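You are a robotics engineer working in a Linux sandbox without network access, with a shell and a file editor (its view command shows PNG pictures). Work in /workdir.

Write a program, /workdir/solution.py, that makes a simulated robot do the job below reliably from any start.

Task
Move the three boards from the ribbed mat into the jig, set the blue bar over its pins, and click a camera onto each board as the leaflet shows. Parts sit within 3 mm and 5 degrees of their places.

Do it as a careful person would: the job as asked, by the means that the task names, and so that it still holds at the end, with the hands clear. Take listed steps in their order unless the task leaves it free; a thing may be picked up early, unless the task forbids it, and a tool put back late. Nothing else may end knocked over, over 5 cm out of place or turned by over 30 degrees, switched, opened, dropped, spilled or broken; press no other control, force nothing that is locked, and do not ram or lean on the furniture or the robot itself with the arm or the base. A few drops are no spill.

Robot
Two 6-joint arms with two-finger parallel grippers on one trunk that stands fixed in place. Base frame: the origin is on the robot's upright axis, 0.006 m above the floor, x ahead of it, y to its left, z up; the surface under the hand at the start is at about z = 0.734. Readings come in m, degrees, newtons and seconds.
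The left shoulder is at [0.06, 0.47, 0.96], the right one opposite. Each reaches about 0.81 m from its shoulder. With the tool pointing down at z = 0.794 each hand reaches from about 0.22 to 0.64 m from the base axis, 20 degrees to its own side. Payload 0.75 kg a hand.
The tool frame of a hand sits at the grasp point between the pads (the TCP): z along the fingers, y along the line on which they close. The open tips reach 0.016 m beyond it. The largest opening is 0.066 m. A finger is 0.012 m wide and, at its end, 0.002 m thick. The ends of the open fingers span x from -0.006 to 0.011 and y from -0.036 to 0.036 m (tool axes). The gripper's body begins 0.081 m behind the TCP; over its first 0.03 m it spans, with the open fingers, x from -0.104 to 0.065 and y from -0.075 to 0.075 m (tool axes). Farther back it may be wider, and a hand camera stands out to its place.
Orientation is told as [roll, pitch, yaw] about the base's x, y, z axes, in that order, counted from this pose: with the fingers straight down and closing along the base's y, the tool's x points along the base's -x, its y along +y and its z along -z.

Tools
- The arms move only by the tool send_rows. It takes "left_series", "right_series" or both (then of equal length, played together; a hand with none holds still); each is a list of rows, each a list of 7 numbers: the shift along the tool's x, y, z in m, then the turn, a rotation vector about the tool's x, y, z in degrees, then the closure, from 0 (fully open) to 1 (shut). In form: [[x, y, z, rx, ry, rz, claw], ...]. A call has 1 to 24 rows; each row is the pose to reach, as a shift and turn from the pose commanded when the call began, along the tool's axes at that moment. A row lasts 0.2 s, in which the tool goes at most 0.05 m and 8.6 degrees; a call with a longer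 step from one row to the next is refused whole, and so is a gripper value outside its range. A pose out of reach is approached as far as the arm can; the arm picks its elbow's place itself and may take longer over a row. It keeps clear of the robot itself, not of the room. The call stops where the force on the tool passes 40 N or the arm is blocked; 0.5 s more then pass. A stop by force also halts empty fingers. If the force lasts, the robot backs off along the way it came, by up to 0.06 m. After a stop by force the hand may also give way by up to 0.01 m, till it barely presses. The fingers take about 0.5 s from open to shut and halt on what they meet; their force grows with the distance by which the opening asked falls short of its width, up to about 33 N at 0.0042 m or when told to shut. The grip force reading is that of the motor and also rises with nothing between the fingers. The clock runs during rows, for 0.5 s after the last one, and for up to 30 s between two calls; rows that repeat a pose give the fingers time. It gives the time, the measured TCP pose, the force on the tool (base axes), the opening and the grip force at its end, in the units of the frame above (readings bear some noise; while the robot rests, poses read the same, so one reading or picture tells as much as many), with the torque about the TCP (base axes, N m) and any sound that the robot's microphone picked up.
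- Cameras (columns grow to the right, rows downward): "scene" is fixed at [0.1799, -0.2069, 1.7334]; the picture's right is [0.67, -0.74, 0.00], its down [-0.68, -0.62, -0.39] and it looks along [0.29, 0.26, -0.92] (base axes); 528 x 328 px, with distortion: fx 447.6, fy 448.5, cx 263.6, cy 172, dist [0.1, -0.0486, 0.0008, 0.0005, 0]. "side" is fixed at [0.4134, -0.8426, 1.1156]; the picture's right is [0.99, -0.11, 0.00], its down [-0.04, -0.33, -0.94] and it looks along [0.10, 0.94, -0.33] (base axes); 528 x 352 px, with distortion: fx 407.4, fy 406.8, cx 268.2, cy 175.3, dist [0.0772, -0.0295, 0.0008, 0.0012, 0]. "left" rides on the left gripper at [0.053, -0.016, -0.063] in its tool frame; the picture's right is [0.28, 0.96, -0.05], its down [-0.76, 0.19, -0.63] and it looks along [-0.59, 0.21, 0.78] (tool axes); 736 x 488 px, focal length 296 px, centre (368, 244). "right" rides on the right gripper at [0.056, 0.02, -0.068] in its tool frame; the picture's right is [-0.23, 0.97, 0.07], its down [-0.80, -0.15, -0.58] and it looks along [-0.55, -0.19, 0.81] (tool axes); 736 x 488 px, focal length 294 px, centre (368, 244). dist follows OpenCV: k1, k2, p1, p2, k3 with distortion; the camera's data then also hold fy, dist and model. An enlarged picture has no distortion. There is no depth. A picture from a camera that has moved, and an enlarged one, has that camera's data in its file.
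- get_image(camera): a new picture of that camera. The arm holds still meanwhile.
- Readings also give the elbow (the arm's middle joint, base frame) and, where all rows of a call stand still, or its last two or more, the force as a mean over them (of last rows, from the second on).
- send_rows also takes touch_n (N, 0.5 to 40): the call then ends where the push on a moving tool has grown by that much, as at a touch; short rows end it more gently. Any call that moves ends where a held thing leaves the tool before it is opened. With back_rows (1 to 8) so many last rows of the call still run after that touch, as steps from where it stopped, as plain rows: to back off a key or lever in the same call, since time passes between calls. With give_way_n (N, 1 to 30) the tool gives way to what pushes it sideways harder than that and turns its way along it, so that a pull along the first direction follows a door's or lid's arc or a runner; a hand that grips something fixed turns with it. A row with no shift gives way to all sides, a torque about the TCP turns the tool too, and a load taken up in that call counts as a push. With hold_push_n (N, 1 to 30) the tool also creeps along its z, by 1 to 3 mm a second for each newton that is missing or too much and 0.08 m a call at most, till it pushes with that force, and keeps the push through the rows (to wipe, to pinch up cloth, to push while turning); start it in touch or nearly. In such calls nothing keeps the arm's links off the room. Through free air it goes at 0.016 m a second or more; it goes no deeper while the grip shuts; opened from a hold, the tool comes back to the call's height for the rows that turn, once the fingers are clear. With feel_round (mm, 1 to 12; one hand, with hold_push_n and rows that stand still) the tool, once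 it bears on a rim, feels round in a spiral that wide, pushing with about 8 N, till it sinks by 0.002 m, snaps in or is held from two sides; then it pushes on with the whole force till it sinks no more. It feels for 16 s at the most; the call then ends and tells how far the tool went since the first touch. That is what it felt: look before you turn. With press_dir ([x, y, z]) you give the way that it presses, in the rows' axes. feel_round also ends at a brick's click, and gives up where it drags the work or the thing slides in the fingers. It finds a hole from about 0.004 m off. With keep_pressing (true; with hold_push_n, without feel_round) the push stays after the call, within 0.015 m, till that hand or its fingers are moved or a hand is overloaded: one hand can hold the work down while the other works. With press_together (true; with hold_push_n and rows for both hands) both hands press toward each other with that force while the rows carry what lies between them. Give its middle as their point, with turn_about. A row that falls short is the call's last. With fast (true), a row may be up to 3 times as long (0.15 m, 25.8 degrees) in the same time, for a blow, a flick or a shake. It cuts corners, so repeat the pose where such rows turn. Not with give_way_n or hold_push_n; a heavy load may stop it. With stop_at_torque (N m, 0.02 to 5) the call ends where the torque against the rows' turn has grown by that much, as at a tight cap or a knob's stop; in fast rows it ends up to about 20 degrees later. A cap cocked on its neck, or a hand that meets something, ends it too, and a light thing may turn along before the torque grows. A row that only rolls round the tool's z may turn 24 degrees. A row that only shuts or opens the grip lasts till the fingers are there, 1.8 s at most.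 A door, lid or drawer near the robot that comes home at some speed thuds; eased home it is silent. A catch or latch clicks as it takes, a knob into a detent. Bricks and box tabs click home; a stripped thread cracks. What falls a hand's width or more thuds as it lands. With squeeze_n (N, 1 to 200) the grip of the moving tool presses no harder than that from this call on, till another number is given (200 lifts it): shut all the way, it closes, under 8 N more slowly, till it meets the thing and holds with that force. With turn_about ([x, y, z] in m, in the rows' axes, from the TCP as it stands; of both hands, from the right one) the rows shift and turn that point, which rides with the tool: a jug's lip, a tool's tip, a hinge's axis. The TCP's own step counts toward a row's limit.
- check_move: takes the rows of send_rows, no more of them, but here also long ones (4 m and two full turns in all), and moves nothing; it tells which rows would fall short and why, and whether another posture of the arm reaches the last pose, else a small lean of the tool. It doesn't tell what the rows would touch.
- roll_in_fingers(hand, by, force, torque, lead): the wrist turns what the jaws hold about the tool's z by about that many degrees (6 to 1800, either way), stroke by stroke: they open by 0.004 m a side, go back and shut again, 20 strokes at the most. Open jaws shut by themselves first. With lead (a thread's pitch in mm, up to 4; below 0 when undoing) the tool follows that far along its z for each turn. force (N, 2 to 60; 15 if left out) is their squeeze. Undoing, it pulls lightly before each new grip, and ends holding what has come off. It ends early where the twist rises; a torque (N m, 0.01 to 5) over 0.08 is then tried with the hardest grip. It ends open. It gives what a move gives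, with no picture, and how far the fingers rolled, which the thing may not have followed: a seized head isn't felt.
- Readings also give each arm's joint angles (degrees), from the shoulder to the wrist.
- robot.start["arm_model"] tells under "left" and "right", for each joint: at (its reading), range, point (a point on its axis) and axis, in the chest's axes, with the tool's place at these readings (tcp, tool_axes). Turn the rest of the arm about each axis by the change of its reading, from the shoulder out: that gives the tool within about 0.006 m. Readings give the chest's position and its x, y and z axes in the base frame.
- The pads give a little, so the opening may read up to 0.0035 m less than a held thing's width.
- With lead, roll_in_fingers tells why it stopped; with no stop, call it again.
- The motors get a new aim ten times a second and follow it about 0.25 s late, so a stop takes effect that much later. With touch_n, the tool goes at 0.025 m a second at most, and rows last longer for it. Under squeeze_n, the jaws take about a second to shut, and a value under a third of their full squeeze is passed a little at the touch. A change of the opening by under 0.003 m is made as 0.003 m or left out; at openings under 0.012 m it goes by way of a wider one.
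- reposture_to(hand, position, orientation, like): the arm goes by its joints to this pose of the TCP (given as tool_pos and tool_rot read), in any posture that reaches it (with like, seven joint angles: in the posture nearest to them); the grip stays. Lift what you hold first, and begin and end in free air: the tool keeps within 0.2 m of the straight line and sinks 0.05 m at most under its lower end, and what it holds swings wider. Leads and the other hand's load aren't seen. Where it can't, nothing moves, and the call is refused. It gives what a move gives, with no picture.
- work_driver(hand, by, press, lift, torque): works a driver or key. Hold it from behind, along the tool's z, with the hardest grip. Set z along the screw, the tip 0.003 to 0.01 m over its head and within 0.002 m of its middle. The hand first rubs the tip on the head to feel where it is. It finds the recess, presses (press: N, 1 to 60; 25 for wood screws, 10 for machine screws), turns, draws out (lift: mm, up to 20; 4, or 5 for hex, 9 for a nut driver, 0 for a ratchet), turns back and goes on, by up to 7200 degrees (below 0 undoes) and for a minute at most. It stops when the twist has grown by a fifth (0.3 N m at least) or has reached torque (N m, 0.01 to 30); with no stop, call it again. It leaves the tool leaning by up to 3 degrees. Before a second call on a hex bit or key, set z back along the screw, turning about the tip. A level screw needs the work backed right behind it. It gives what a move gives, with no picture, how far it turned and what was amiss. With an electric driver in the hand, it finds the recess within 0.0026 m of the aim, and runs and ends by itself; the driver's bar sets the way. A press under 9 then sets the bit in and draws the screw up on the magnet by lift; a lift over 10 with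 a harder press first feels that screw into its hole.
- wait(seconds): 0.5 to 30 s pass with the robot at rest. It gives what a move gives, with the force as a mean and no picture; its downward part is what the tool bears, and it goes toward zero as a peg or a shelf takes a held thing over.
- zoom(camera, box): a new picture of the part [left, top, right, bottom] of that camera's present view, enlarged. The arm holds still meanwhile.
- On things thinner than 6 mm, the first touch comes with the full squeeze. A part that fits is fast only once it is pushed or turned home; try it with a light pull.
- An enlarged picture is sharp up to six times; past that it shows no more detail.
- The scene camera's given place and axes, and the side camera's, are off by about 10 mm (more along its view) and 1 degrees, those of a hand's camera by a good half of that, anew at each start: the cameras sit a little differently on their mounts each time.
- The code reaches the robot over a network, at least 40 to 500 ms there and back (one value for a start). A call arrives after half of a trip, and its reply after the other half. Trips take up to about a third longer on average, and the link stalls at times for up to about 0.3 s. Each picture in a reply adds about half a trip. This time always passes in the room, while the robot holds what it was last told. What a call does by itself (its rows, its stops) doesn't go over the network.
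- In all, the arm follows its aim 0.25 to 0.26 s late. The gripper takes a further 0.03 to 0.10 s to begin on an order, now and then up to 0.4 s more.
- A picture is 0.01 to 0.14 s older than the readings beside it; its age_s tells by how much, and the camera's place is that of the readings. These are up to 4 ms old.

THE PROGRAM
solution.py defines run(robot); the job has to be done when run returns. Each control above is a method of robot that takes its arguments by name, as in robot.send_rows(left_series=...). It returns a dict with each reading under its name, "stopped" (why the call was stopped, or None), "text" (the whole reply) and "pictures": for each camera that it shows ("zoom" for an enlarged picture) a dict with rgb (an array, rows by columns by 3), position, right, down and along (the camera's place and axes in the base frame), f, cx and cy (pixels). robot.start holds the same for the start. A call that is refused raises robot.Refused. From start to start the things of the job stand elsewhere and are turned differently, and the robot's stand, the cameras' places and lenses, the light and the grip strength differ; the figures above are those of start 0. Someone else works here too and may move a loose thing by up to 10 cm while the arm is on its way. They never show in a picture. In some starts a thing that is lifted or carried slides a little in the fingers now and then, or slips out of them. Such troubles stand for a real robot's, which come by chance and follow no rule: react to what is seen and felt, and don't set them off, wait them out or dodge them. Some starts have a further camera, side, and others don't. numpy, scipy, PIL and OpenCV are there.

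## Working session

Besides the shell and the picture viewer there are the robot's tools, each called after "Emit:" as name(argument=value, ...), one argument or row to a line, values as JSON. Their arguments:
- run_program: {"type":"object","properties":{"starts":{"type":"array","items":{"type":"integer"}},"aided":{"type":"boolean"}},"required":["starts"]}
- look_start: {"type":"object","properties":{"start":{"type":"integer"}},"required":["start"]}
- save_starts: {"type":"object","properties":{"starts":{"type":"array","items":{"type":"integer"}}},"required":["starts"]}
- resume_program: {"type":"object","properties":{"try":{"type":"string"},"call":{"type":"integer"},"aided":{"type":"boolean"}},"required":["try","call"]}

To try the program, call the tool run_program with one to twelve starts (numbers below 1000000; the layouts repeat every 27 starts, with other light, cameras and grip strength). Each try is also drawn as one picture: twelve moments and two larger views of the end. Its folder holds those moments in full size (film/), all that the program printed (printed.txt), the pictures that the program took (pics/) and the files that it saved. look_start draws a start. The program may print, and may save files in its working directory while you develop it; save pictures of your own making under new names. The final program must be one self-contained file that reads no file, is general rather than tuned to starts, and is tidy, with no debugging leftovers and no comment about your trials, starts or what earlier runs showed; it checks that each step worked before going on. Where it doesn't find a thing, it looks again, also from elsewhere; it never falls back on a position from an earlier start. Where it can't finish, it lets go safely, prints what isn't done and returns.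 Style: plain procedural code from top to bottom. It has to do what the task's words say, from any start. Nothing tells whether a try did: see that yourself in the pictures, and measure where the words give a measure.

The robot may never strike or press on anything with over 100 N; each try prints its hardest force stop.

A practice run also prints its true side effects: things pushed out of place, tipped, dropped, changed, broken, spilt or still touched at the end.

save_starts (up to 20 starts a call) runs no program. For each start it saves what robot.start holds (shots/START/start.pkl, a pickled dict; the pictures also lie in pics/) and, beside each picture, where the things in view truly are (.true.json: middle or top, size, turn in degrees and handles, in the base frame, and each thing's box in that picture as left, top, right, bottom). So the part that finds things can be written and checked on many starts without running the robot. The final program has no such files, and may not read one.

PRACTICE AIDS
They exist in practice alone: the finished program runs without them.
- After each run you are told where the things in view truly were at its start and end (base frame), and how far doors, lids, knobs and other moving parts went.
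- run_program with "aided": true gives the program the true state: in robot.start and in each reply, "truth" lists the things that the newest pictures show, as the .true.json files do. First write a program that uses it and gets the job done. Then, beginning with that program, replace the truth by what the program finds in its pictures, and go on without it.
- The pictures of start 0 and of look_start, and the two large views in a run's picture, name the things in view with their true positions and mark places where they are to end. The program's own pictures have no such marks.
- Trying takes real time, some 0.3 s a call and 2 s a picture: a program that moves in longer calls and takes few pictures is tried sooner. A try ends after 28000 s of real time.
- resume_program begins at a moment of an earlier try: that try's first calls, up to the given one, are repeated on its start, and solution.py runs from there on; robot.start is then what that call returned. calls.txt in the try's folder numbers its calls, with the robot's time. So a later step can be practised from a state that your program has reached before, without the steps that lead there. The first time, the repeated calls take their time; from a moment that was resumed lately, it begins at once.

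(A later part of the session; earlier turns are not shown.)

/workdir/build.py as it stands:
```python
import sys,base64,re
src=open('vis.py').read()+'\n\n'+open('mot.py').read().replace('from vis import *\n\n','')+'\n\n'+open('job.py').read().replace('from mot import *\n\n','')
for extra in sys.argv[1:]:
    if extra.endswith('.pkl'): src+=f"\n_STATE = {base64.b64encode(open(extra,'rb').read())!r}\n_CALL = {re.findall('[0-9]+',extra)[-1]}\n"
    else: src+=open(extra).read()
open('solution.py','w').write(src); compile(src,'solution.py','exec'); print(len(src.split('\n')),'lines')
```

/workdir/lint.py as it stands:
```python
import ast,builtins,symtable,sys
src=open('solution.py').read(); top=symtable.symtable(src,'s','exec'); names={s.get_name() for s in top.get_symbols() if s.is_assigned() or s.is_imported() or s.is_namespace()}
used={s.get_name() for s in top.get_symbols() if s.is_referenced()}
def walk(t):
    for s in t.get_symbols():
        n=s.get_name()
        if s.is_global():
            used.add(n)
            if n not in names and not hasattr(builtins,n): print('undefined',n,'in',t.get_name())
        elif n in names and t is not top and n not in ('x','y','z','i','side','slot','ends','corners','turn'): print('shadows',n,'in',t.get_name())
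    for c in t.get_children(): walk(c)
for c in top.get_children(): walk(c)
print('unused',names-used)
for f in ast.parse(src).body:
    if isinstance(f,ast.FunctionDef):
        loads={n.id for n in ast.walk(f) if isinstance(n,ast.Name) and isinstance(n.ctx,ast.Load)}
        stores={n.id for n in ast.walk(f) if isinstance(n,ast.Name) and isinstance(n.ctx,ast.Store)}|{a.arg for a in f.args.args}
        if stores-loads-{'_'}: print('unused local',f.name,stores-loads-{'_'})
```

```bash
cd /workdir && sed -n 500,990p job.py
```

```text
def point_at(cell, arm, thing, touches):
    """Brings the shut fingers over the thing, for that touch with which the arm can press best; gives their goal."""
    hand = touches[np.argmin(strain(cell, arm["side"], thing, thing["place"], touches))]
    approach(cell, arm, thing, raised(hand, 4))
    set_opening(arm, 0)
    return plumb(arm, thing["place"], hand)


def hemmed_in(thing, way):
    """Tells whether the thing lies so near the robot's platform that even the best way to grip it is barred."""
    room = clearance(thing["place"] @ [way["grip"]], hand_points(WIDEST), [PLATFORM])[0]
    return "grip" not in thing and way["cost"] > 100 and room < 0


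def drag_out(cell, arm, thing):
    """Draws the thing to the nearest free spot under the tips of the shut fingers."""
    spots, cramped = free_spots(cell, thing)
    ways = (spots - thing["place"])[:, :2]
    shift = pose((*ways[np.argmin(cramped + norm(ways * (5, 0, 0, .05), axis=(1, 2))), :, 3], 0))
    sink(arm, point_at(cell, arm, thing, ON_TOP))
    lower(arm, 15, 5)
    bear_down(arm, 5)
    send(arm, between(arm["aim"], shift @ arm["aim"], 5))
    thing["place"] = shift @ thing["place"]


def off_centre(thing, seat):
    """A camera that lies beside its seat leaves no room for the outer finger, so the grip is shifted to sweep it in."""
    x, y, _ = (inv(thing["place"]) @ seat)[:3, 3]
    beside = thing["kind"]["name"] == "camera" and abs(x) < 12 and 2.5 < abs(y) < 9
    return pose((0, 1.3 * np.sign(y) * beside, 0))


def holds(arm, thing):
    return abs(arm["width"] - thing["kind"]["width"] + 1) < 3.5


def squared(grip):
    """The grip once the fingers have centred the thing and turned it square to themselves."""
    held = inv(grip)
    turn = np.degrees(np.cross(held[:3, 1], (0, np.sign(held[1, 1]), 0)))
    return inv(pose(held[:3, 3] * (1, 0, 1), turn) @ pose(turn=turn_of(held)))


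def check_hold(arm, thing):
    """Measures how the thing has slid or turned between the fingers, as far as they don't hide it."""
    if not holds(arm, thing):
        raise Mishap(f"the {thing['kind']['name']} is not in the fingers")
    along, swings = thing["grip"][0, 3], sorted(range(-28, 29, 7), key=abs)
    for _ in range(2):
        guesses = [arm["hand"] @ pose(turn=(0, swing, 0)) @ inv(squared(thing["grip"])) for swing in swings]
        thing["place"] = guesses[0]
        if in_sight(arm, thing):
            locate(arm, thing, (5, 1.2), 2, guesses=guesses)
            if crosswise_edges(arm, thing).sum() < 6:
                thing["place"] = thing["place"] @ pose(((inv(thing["place"]) @ arm["hand"])[0, 3] - along, 0, 0))
        thing["grip"] = inv(thing["place"]) @ arm["hand"]
        if norm(turn_of(inv(guesses[0]) @ thing["place"])) < 5:
            break


def carry(cell, arm, thing, goal):
    kind, grip = thing["kind"], thing["grip"]
    load = apply(inv(grip), outline_points(kind))
    travel(cell, arm, aloft(cell, goal @ grip, kind["travel"]), kind["travel"], load)


def turn_over(cell, arm, bar):
    """Gives a fallen bar a quarter turn in the air, where the other hand takes it from above."""
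    taker, (kind, turn) = cell["arms"][OTHER[arm["side"]]], bar["kind"]["righted"]
    giving = inv(turn) @ bar["grip"]
    grip = next(grip for grip in kind["grips"] if grip[0, 3] * giving[0, 3] < 0)
    yaw = 90 + 90 * np.sign(giving[1, 2] * SHOULDERS[arm["side"]][1])
    carry(cell, arm, bar, pose((400, 0, cell["bench"] + 170), (0, 0, yaw)) @ inv(turn))
    check_hold(arm, bar)
    held = dict(bar)
    bar.update(kind=kind, place=bar["place"] @ turn)
    try:
        grasp(cell, taker, bar, grip)
    except Mishap:
        bar.update(held)
        set_opening(taker, WIDEST)
        glide(taker, raised(taker["hand"], 70))
        raise
    set_opening(arm, kind["release"])
    glide(arm, arm["hand"] @ pose((0, 0, -70)))


def snapped(arm):
    """Tells whether a plug was heard to snap in, and not to pop out again."""
    return arm["heard"].rfind("snap") > arm["heard"].rfind("pop")


def let_go(arm, thing):
    """Opens and lifts the fingers; beside a snapped camera they slide back first, or they might lift its board."""
    bear_down(arm, 0)
    grip = thing.pop("grip")
    thing.update(place=arm["hand"] @ inv(grip), misses=0)
    (loosen if thing["kind"] is CAMERA_ON_BOARD else set_opening)(arm, thing["kind"]["release"])
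    if snapped(arm):
        glide(arm, thing["place"] @ pose((-8, 0, 0)) @ grip)
    elif "way_out" in thing["kind"]:
        glide(arm, thing["place"] @ thing["kind"]["way_out"] @ grip)
    glide(arm, raised(arm["hand"], 30))


def set_down(cell, arm, thing, spot):
    way = thing["kind"]["way_down"]
    carry(cell, arm, thing, spot @ way[0])
    glide(arm, *(spot @ step @ thing["grip"] for step in way))
    if not lower(arm, 40, 5):
        raise Mishap("the bench was not felt")
    let_go(arm, thing)
    thing["relays"] = thing.get("relays", 0) + 1


def put_down(cell, arm, thing, favoured=()):
    """Sets the held thing down where the arm can do so with ease: at a favoured place, else on the bare bench."""
    spots, costs = free_spots(cell, thing)
    spots, costs = np.array([*favoured, *spots]), np.r_[np.zeros(len(favoured)), costs + 5]
    costs += strain(cell, arm["side"], thing, spots, thing["grip"], thing["kind"]["way_down"])
    set_down(cell, arm, thing, spots[costs.argmin()])


def put_aside(cell, arm, thing):
    """Lays the held thing out of the way; a camera goes back to its rest if the middle of that is free."""
    name, favoured = thing["kind"]["name"], []
    for rest in things_of(cell, REST):
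        if name == "camera" and all(distance(other["place"], rest["place"]) > 20 for other in things_of(cell, CAMERA)):
            favoured = [rest["place"] @ pose(turn=(0, 0, yaw)) @ pose((4, 0, 0)) for yaw in range(0, 360, 10)]
    put_down(cell, arm, thing, favoured)
    thing["aside"] = True
    print(f"A {name} was put aside.")


# ---------------------------------------------------------------- seating


def seat_offset(arm, thing, jig, seat, reach):
    """How the thing lies to its seat, both seen from where the hand stands."""
    if "grip" in thing:
        check_hold(arm, thing)
    else:
        locate(arm, thing, reach)
    locate(arm, jig, reach, 2 + reach / 5, thing)
    return inv(jig["place"] @ seat) @ thing["place"]


def on_seat(cell, arm, thing, seat, askew=5):
    """Tells whether the thing is seen to lie on its seat by itself, turned by less than askew."""
    thing["place"] = cell["jig"]["place"] @ seat
    set_opening(arm, WIDEST)
    try:
        offset = seat_offset(arm, thing, cell["jig"], seat, 16)
    except Mishap:
        return False
    aside = offset[:2, 3] / np.maximum(thing["kind"]["slack"][:2], 2.5)
    return norm(aside) < 1 and offset[2, 3] < min(thing["kind"]["proud"] + 0.8, 3) and norm(turn_of(offset)) < askew


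def check_seat(cell, arm, thing, seat, askew=5):
    if not on_seat(cell, arm, thing, seat, askew):
        raise Mishap(f"the {thing['kind']['name']} is not seen on its seat")


def tilted_seat(cell, thing, seat):
    """The seat, tilted where that brings it within the arm's reach."""
    place = cell["jig"]["place"] @ seat
    return seat @ eased(cell, thing["side"], thing, place, thing["grip"][None], thing["kind"]["way_in"])[1][0]


def lookout(cell, arm, thing, place):
    """Where to carry the thing, near the place, so that it and the fingers leave much of the jig in view."""
    jig, view = cell["jig"], blank_view(arm)
    hide_thing(view, thing)
    shifts, shown = np.array(list(product((0, -40, -80), range(-80, 81, 40), [0]))), []
    hands = aloft(cell, np.array([pose(shift) @ place @ thing["grip"] for shift in shifts]), thing["kind"]["travel"])
    for camera in hands @ arm["mount"]:
        edges = shape_from(apply(inv(jig["place"]), camera[:3, 3]), jig["kind"]["stages"][0][0], jig["kind"])
        shown.append(count_shown({**view, "pose": camera}, jig["place"], edges))
    merits = np.minimum(shown, 300) - norm(shifts, axis=1) / 2 + 10 * np.minimum(spare_reach(arm["side"], hands), 5)
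    return pose(shifts[np.argsort(-merits)[2 * thing.get("misses", 0) % 7]]) @ place


def bring_over(cell, arm, thing, seat):
    """Takes the held thing to just above its seat, directly if it all but lies there; gives the seat as reachable."""
    kind, jig = thing["kind"], cell["jig"]
    if distance(jig["place"] @ seat, thing["place"]) < 35:
        offset, under_bar = seat_offset(arm, thing, jig, seat, 32), "covers" in kind
        if under_bar or norm(offset[:3, 3]) < 9 and norm(turn_of(offset)) < 25:
            goal, height = tilted_seat(cell, thing, seat), kind["descent"][0] + 3
            glide(arm, raised(arm["hand"], max(height - offset[2, 3], 0)),
                  plumb(arm, jig["place"], raised(goal, height) @ thing["grip"]))
            seat_offset(arm, thing, jig, seat, 8)
            return goal
    entry = jig["place"] @ tilted_seat(cell, thing, seat) @ kind["way_in"][0]
    carry(cell, arm, thing, lookout(cell, arm, thing, entry))
    seat_offset(arm, thing, jig, seat, 32 + 10 * thing.get("misses", 0))
    goal = tilted_seat(cell, thing, seat)
    carry(cell, arm, thing, jig["place"] @ goal @ kind["way_in"][0])
    for steps, reach in (kind["way_in"][:1], 14), (kind["way_in"][1:], 8):
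        glide(arm, *(plumb(arm, jig["place"], goal @ step @ thing["grip"]) for step in steps))
        seat_offset(arm, thing, jig, seat, reach)
    return goal


def hover(arm, thing, jig, seat, goal):
    """Brings the held thing to just above the goal, guided by the hand's camera."""
    kind = thing["kind"]
    for height in kind["descent"]:
        play = kind["play"] + (height - kind["descent"][-1]) / 5
        close_in(arm, plumb(arm, jig["place"], raised(goal, height) @ thing["grip"]), play, 2)
        seat_offset(arm, thing, jig, seat, 2)


def press_home(arm, thing, jig, seat, aim, vigour):
    """Presses the held thing down at the aim; tells whether it is seen to touch its seat."""
    kind, hand = thing["kind"], plumb(arm, jig["place"], raised(aim, -0.5) @ thing["grip"])
    for force, radius in kind["seating"]:
        sink(arm, hand)
        bear_down(arm, vigour * force)
        if radius:
            rattle(arm, vigour * radius)
        offset = seat_offset(arm, thing, jig, seat, 3)
        ends = apply(offset, corners_of(kind["boxes"][0]) * (.8, .8, 0))[:, 2].reshape(2, -1).min(1) / kind["proud"]
        *aside, turned = np.divide([*offset[:2, 3], yaw_of(offset)], kind["slack"])
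        if snapped(arm) or min(ends) < 1 and max(ends) < 3 and max(norm(aside), abs(turned)) < vigour:
            return True
    return False


def ease_off(arm, thing):
    bear_down(arm, 0)
    glide(arm, raised(arm["hand"], thing["kind"]["descent"][0]))


def land(arm, thing, jig, seat, goal):
    """Sets the held thing on its seat; where it misses or sticks, with more vigour and, for the bar, shifted along."""
    for vigour, probe in (1, 0), (1.2, 1), (1.4, -1), (1.6, 2):
        aim = goal @ pose((probe * thing["kind"]["probing"] * thing["grip"][0, 0], 0, 0))
        hover(arm, thing, jig, seat, aim)
        if press_home(arm, thing, jig, seat, aim, vigour):
            return
        ease_off(arm, thing)
    raise Mishap(f"the {thing['kind']['name']} does not go home")


def set_in(cell, arm, thing, seat):
    land(arm, thing, cell["jig"], seat, bring_over(cell, arm, thing, seat))
    let_go(arm, thing)
    check_seat(cell, arm, thing, seat)


def click(arm, forces):
    """Presses harder and harder till a camera's plug is heard to snap in."""
    for force in forces:
        if not snapped(arm):
            bear_down(arm, force)


def tamp(cell, arm, camera):
    """Presses a camera that lies on its socket home."""
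    touch(arm, point_at(cell, arm, camera, ON_FLEX))
    click(arm, (5, 10, 15, 20, 26, 32))
    bear_down(arm, 0)
    glide(arm, raised(arm["hand"], 30))
    if not snapped(arm):
        raise Mishap("the camera did not snap in")


def press_back(cell, arm, board):
    """Presses a board that has ridden up back into its slot; tells whether it is then seen to lie there."""
    try:
        sink(arm, point_at(cell, arm, board, ON_SHIELD))
        bear_down(arm, 10)
        bear_down(arm, 0)
    except Mishap as mishap:
        print("Trying again, as", mishap)
    glide(arm, raised(arm["hand"], 30))
    return on_seat(cell, arm, board, board["seat"])


def lay_on(arm, camera, jig, seat, goal):
    """Sets the held camera on its socket; a rolled hand would slide aside on the board, so it opens just above it."""
    roll = turn_of(goal)[0]
    hover(arm, camera, jig, seat, goal)
    hand = plumb(arm, jig["place"], pose((0, -roll / 32, 1)) @ goal @ camera["grip"])
    close_in(arm, raised(hand, 3.4), 0.6, 0.6)
    if abs(roll) < PRESSING_ROLL:
        nudge(arm, hand, free=False)
    else:
        loosen(arm, camera["kind"]["release"])


def click_on(cell, arm, camera, seat):
    """Presses the held camera into its socket; where the grip can't do that, lays it there and presses from above."""
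    jig, goal = cell["jig"], bring_over(cell, arm, camera, seat)
    camera["kind"] = CAMERA_ON_BOARD
    if abs(turn_of(goal)[0]) < PRESSING_ROLL:
        land(arm, camera, jig, seat, goal)
        click(arm, (8, 13, 18))
        if not snapped(arm):
            ease_off(arm, camera)
            seat_offset(arm, camera, jig, seat, 4)
    if not snapped(arm):
        lay_on(arm, camera, jig, seat, goal)
    let_go(arm, camera)
    if not snapped(arm):
        check_seat(cell, arm, camera, seat, 3)
        tamp(cell, arm, camera)


# ---------------------------------------------------------------- one thing, from where it lies to its seat


def deliver(cell, arm, thing, way):
    """Takes the held thing along the planned way."""
    if "seat" in way:
        (click_on if thing["kind"]["name"] == "camera" else set_in)(cell, arm, thing, way["seat"])
    elif "spot" in way:
        set_down(cell, arm, thing, way["spot"])
    elif "righted" in thing["kind"]:
        turn_over(cell, arm, thing)
    elif "way_out" in thing["kind"]:
        put_down(cell, arm, thing)
        thing["kind"] = CAMERA
    else:
        put_aside(cell, arm, thing)


def recover(cell, arm, thing):
    """Gets the hand clear after a mishap and looks for the thing if it is lost; lists what there is to go on with."""
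    kind = thing["kind"]
    if "grip" in thing and (snapped(arm) or arm["stops"] > 1 or not holds(arm, thing)):
        let_go(arm, thing)
    withdraw(cell, arm, kind["travel"])
    take_aim(arm)
    if "grip" in thing:
        thing.update(place=arm["hand"] @ inv(thing["grip"]), misses=thing.get("misses", 0) + 1)
    if "grip" in thing or snapped(arm):
        return [thing]
    cell["things"] = [other for other in cell["things"] if other is not thing]
    found = search(cell, CAMERA_ON_BOARD if kind["name"] == "camera" else kind, 1, thing["place"], arm["side"])
    if not found:
        print(f"A {kind['name']} was not found again near where it was lost.")
    return found


def bring(cell, kind, seats, chosen=()):
    """Brings the chosen thing, or the handiest of the kind, to one of the seats; gives that thing."""
    arm, thing, upset, fumbles = None, None, False, 0
    for _ in range(TRIES):
        try:
            if upset:
                chosen, upset = recover(cell, arm, thing), False
                if snapped(arm):
                    thing.update(seat=seats[0], side=arm["side"])
                    return thing
            if kind is CAMERA and chosen and fumbles > 4:
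                print("A camera that can't be picked up is left lying.")
                chosen[0]["aside"], fumbles = True, 0
            if sum(one["knocks"] for one in cell["arms"].values()) > MOST_KNOCKS:
                break
            things = usable(chosen) or at_hand(cell, kind)
            if not things:
                break
            way, thing = min(((plan(cell, one, seats), one) for one in things), key=lambda pair: pair[0]["cost"])
            arm, upset, fumbles = use(cell, way["side"]), True, fumbles + 1
            arm["heard"] = ""
            if hemmed_in(thing, way):
                drag_out(cell, arm, thing)
                continue
            if way["cost"] > 1e5:
                raise Mishap(f"the {kind['name']} is out of reach")
            if "grip" not in thing:
                grasp(cell, arm, thing, off_centre(thing, cell["jig"]["place"] @ seats[0]) @ way["grip"])
            fumbles = 0
            deliver(cell, arm, thing, way)
            if "seat" in way:
                thing["seat"] = way["seat"]
                return thing
            chosen, upset = [thing], False
        except Mishap as mishap:
            print("Trying again, as", mishap)
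    raise Mishap(f"no {kind['name']} could be put in its place")


# ---------------------------------------------------------------- the job


def settled(jig, thing):
    """The thing, with the very place where it was seen to lie as its seat."""
    seen = inv(jig["place"]) @ thing["place"]
    thing["seat"] = pose((*seen[:2, 3], thing["seat"][2, 3]), (0, 0, yaw_of(seen)))
    return thing


def loaded_jig(boards, bars, detailed):
    """The jig with its seated things, which hide some of its edges and add theirs; fine ones of the detailed boards."""
    edges = [JIG_EDGES] + [moved(BOARD_ROUGH, board["seat"]) for board in boards]
    return {**JIG, "covers": [(thing["seat"], box) for thing in boards + bars for box in thing["kind"]["boxes"]],
            "stages": [(np.vstack(edges + [moved(BAR_EDGES[::3], bar["seat"]) for bar in bars]), 2),
                       (np.vstack(edges + [moved(BOARD_FINE, board["seat"]) for board in detailed]), .6)]}


def set_up(cell):
    """Calibrates the hand cameras and finds the things on the bench, and from them its height."""
    for arm in cell["arms"].values():
        take_aim(arm)
        park(cell, arm)
    for side, arm in cell["arms"].items():
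        elsewhere = (overlook(cell, side, point, 200) for point in np.array(BENCH_POINTS[:5]))
        if not calibrate(arm) and not any(map(calibrate, elsewhere)):
            raise Mishap(f"the {side} fingers were not made out")
    needed = [(BOARD, 3), (JIG, 1), (BAR, 1)]
    survey(cell, needed + [(REST, 1)], BENCH_POINTS, 300)
    if not survey(cell, needed, BENCH_POINTS, 150):
        raise Mishap("not all things were found")
    cell["jig"] = things_of(cell, JIG)[0]
    cell["bench"] = np.mean([thing["place"][2, 3] - thing["kind"]["tops"][0] for thing in cell["things"]])
    cell["floor"] = (np.eye(4), (-2000, 2000, -2000, 2000, 0, cell["bench"]))
    cell["fixed"] += [cell["floor"], (cell["jig"]["place"], BEHIND_JIG)]
    for board, ahead in product(things_of(cell, BOARD), (0, 60)):
        cell["fixed"].append((pose((ahead, 0, 0)) @ board["place"], MAT_UNDER_BOARD))


def work(cell, undone):
    """The leaflet's steps in their order; each is struck off the list once it is seen to be done."""
    jig, boards = cell["jig"], []
    for number, seat in enumerate(IN_SLOT, 1):
        boards.append(settled(jig, bring(cell, BOARD, [seat])))
        jig["kind"] = loaded_jig(boards, [], boards)
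        undone.remove(f"board {number}")
    bar = settled(jig, bring(cell, BAR, ON_PINS))
    undone.remove("the bar")
    for rest in things_of(cell, REST):
        search(cell, CAMERA, 4, rest["place"])
    for number, board in enumerate(boards, 1):
        jig["kind"] = loaded_jig(boards, [bar], [board])
        board["kind"] = {**BOARD, "covers": [(inv(board["seat"]) @ bar["seat"], BAR["boxes"][0])]}
        camera = bring(cell, CAMERA, [board["seat"] @ ON_BOARD])
        arm = cell["arms"][camera["side"]]
        if not on_seat(cell, arm, board, board["seat"]):
            undone += [f"board {number}", "the bar"]
            if not press_back(cell, arm, board):
                arm = cell["arms"][bring(cell, BOARD, [board["seat"]], [board])["side"]]
            undone.remove(f"board {number}")
        if on_seat(cell, arm, camera, camera["seat"]):
            undone.remove(f"camera {number}")
        if "the bar" in undone:
            jig["kind"] = loaded_jig(boards, [], boards)
            if not on_seat(cell, overlook(cell, arm["side"], bar["place"][:2, 3], 200), bar, bar["seat"]):
                bar = settled(jig, bring(cell, BAR, ON_PINS, [bar]))
            undone.remove("the bar")


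def clear_hands(cell):
    """Puts down what is still held and takes both hands out of the way; tells whether they got there."""
    for _ in range(3):
        try:
            for thing in cell["things"]:
                if "grip" in thing and holds(cell["arms"][thing["side"]], thing):
                    put_aside(cell, cell["arms"][thing["side"]], thing)
            for arm in cell["arms"].values():
                park(cell, arm)
            return True
        except Mishap as mishap:
            print("Trying again, as", mishap)
    return False


def run(robot):
    arms = {side: make_arm(robot, side) for side in SHOULDERS}
    cell = {"arms": arms, "things": [], "bench": ROUGH_BENCH, "fixed": [PLATFORM]}
    undone = ["board 1", "board 2", "board 3", "the bar", "camera 1", "camera 2", "camera 3"]
    try:
        set_up(cell)
        work(cell, undone)
    except Mishap as mishap:
        print("Giving up, as", mishap)
    if not clear_hands(cell):
        undone.append("clearing the hands")
    print("Not done: " + ", ".join(undone) if undone else "Done.")
```

```bash
cd /workdir && python build.py dev.py && python lint.py; cp job.py job_132.py; cp vis.py vis_132.py; cp mot.py mot_132.py; tail -5 solution.py
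```

```text
1769 lines
shadows facing in module_side
shadows edges in module_side
shadows edges in count_shown
shadows facing in silhouette
shadows k in genexpr
shadows facing in scan
shadows edges in shape_from
shadows edges in jog
shadows edges in home_in
shadows k in between
shadows edges in sight
shadows edges in crosswise_edges
shadows facing in overlook
shadows edges in lookout
shadows edges in loaded_jig
shadows k in __getattr__
shadows call in __getattr__
shadows k in call
shadows k in checkpoint
undefined _STATE in restore
undefined _CALL in restore
unused {'snap', 'restore'}
unused local set_up {'_cell'}
unused local restore {'_cell'}
    keep = fit
    def fit(*a):
        r = keep(*a); _log(f"admit c{_calls[0]} {thing['kind']['name']} w{thing['kind'].get('width')} {thing['place'][:3, 3]} card q{r[1]:.2f}"); return r
    try: _admit(cell, arm, thing)
    finally: fit = keep
```

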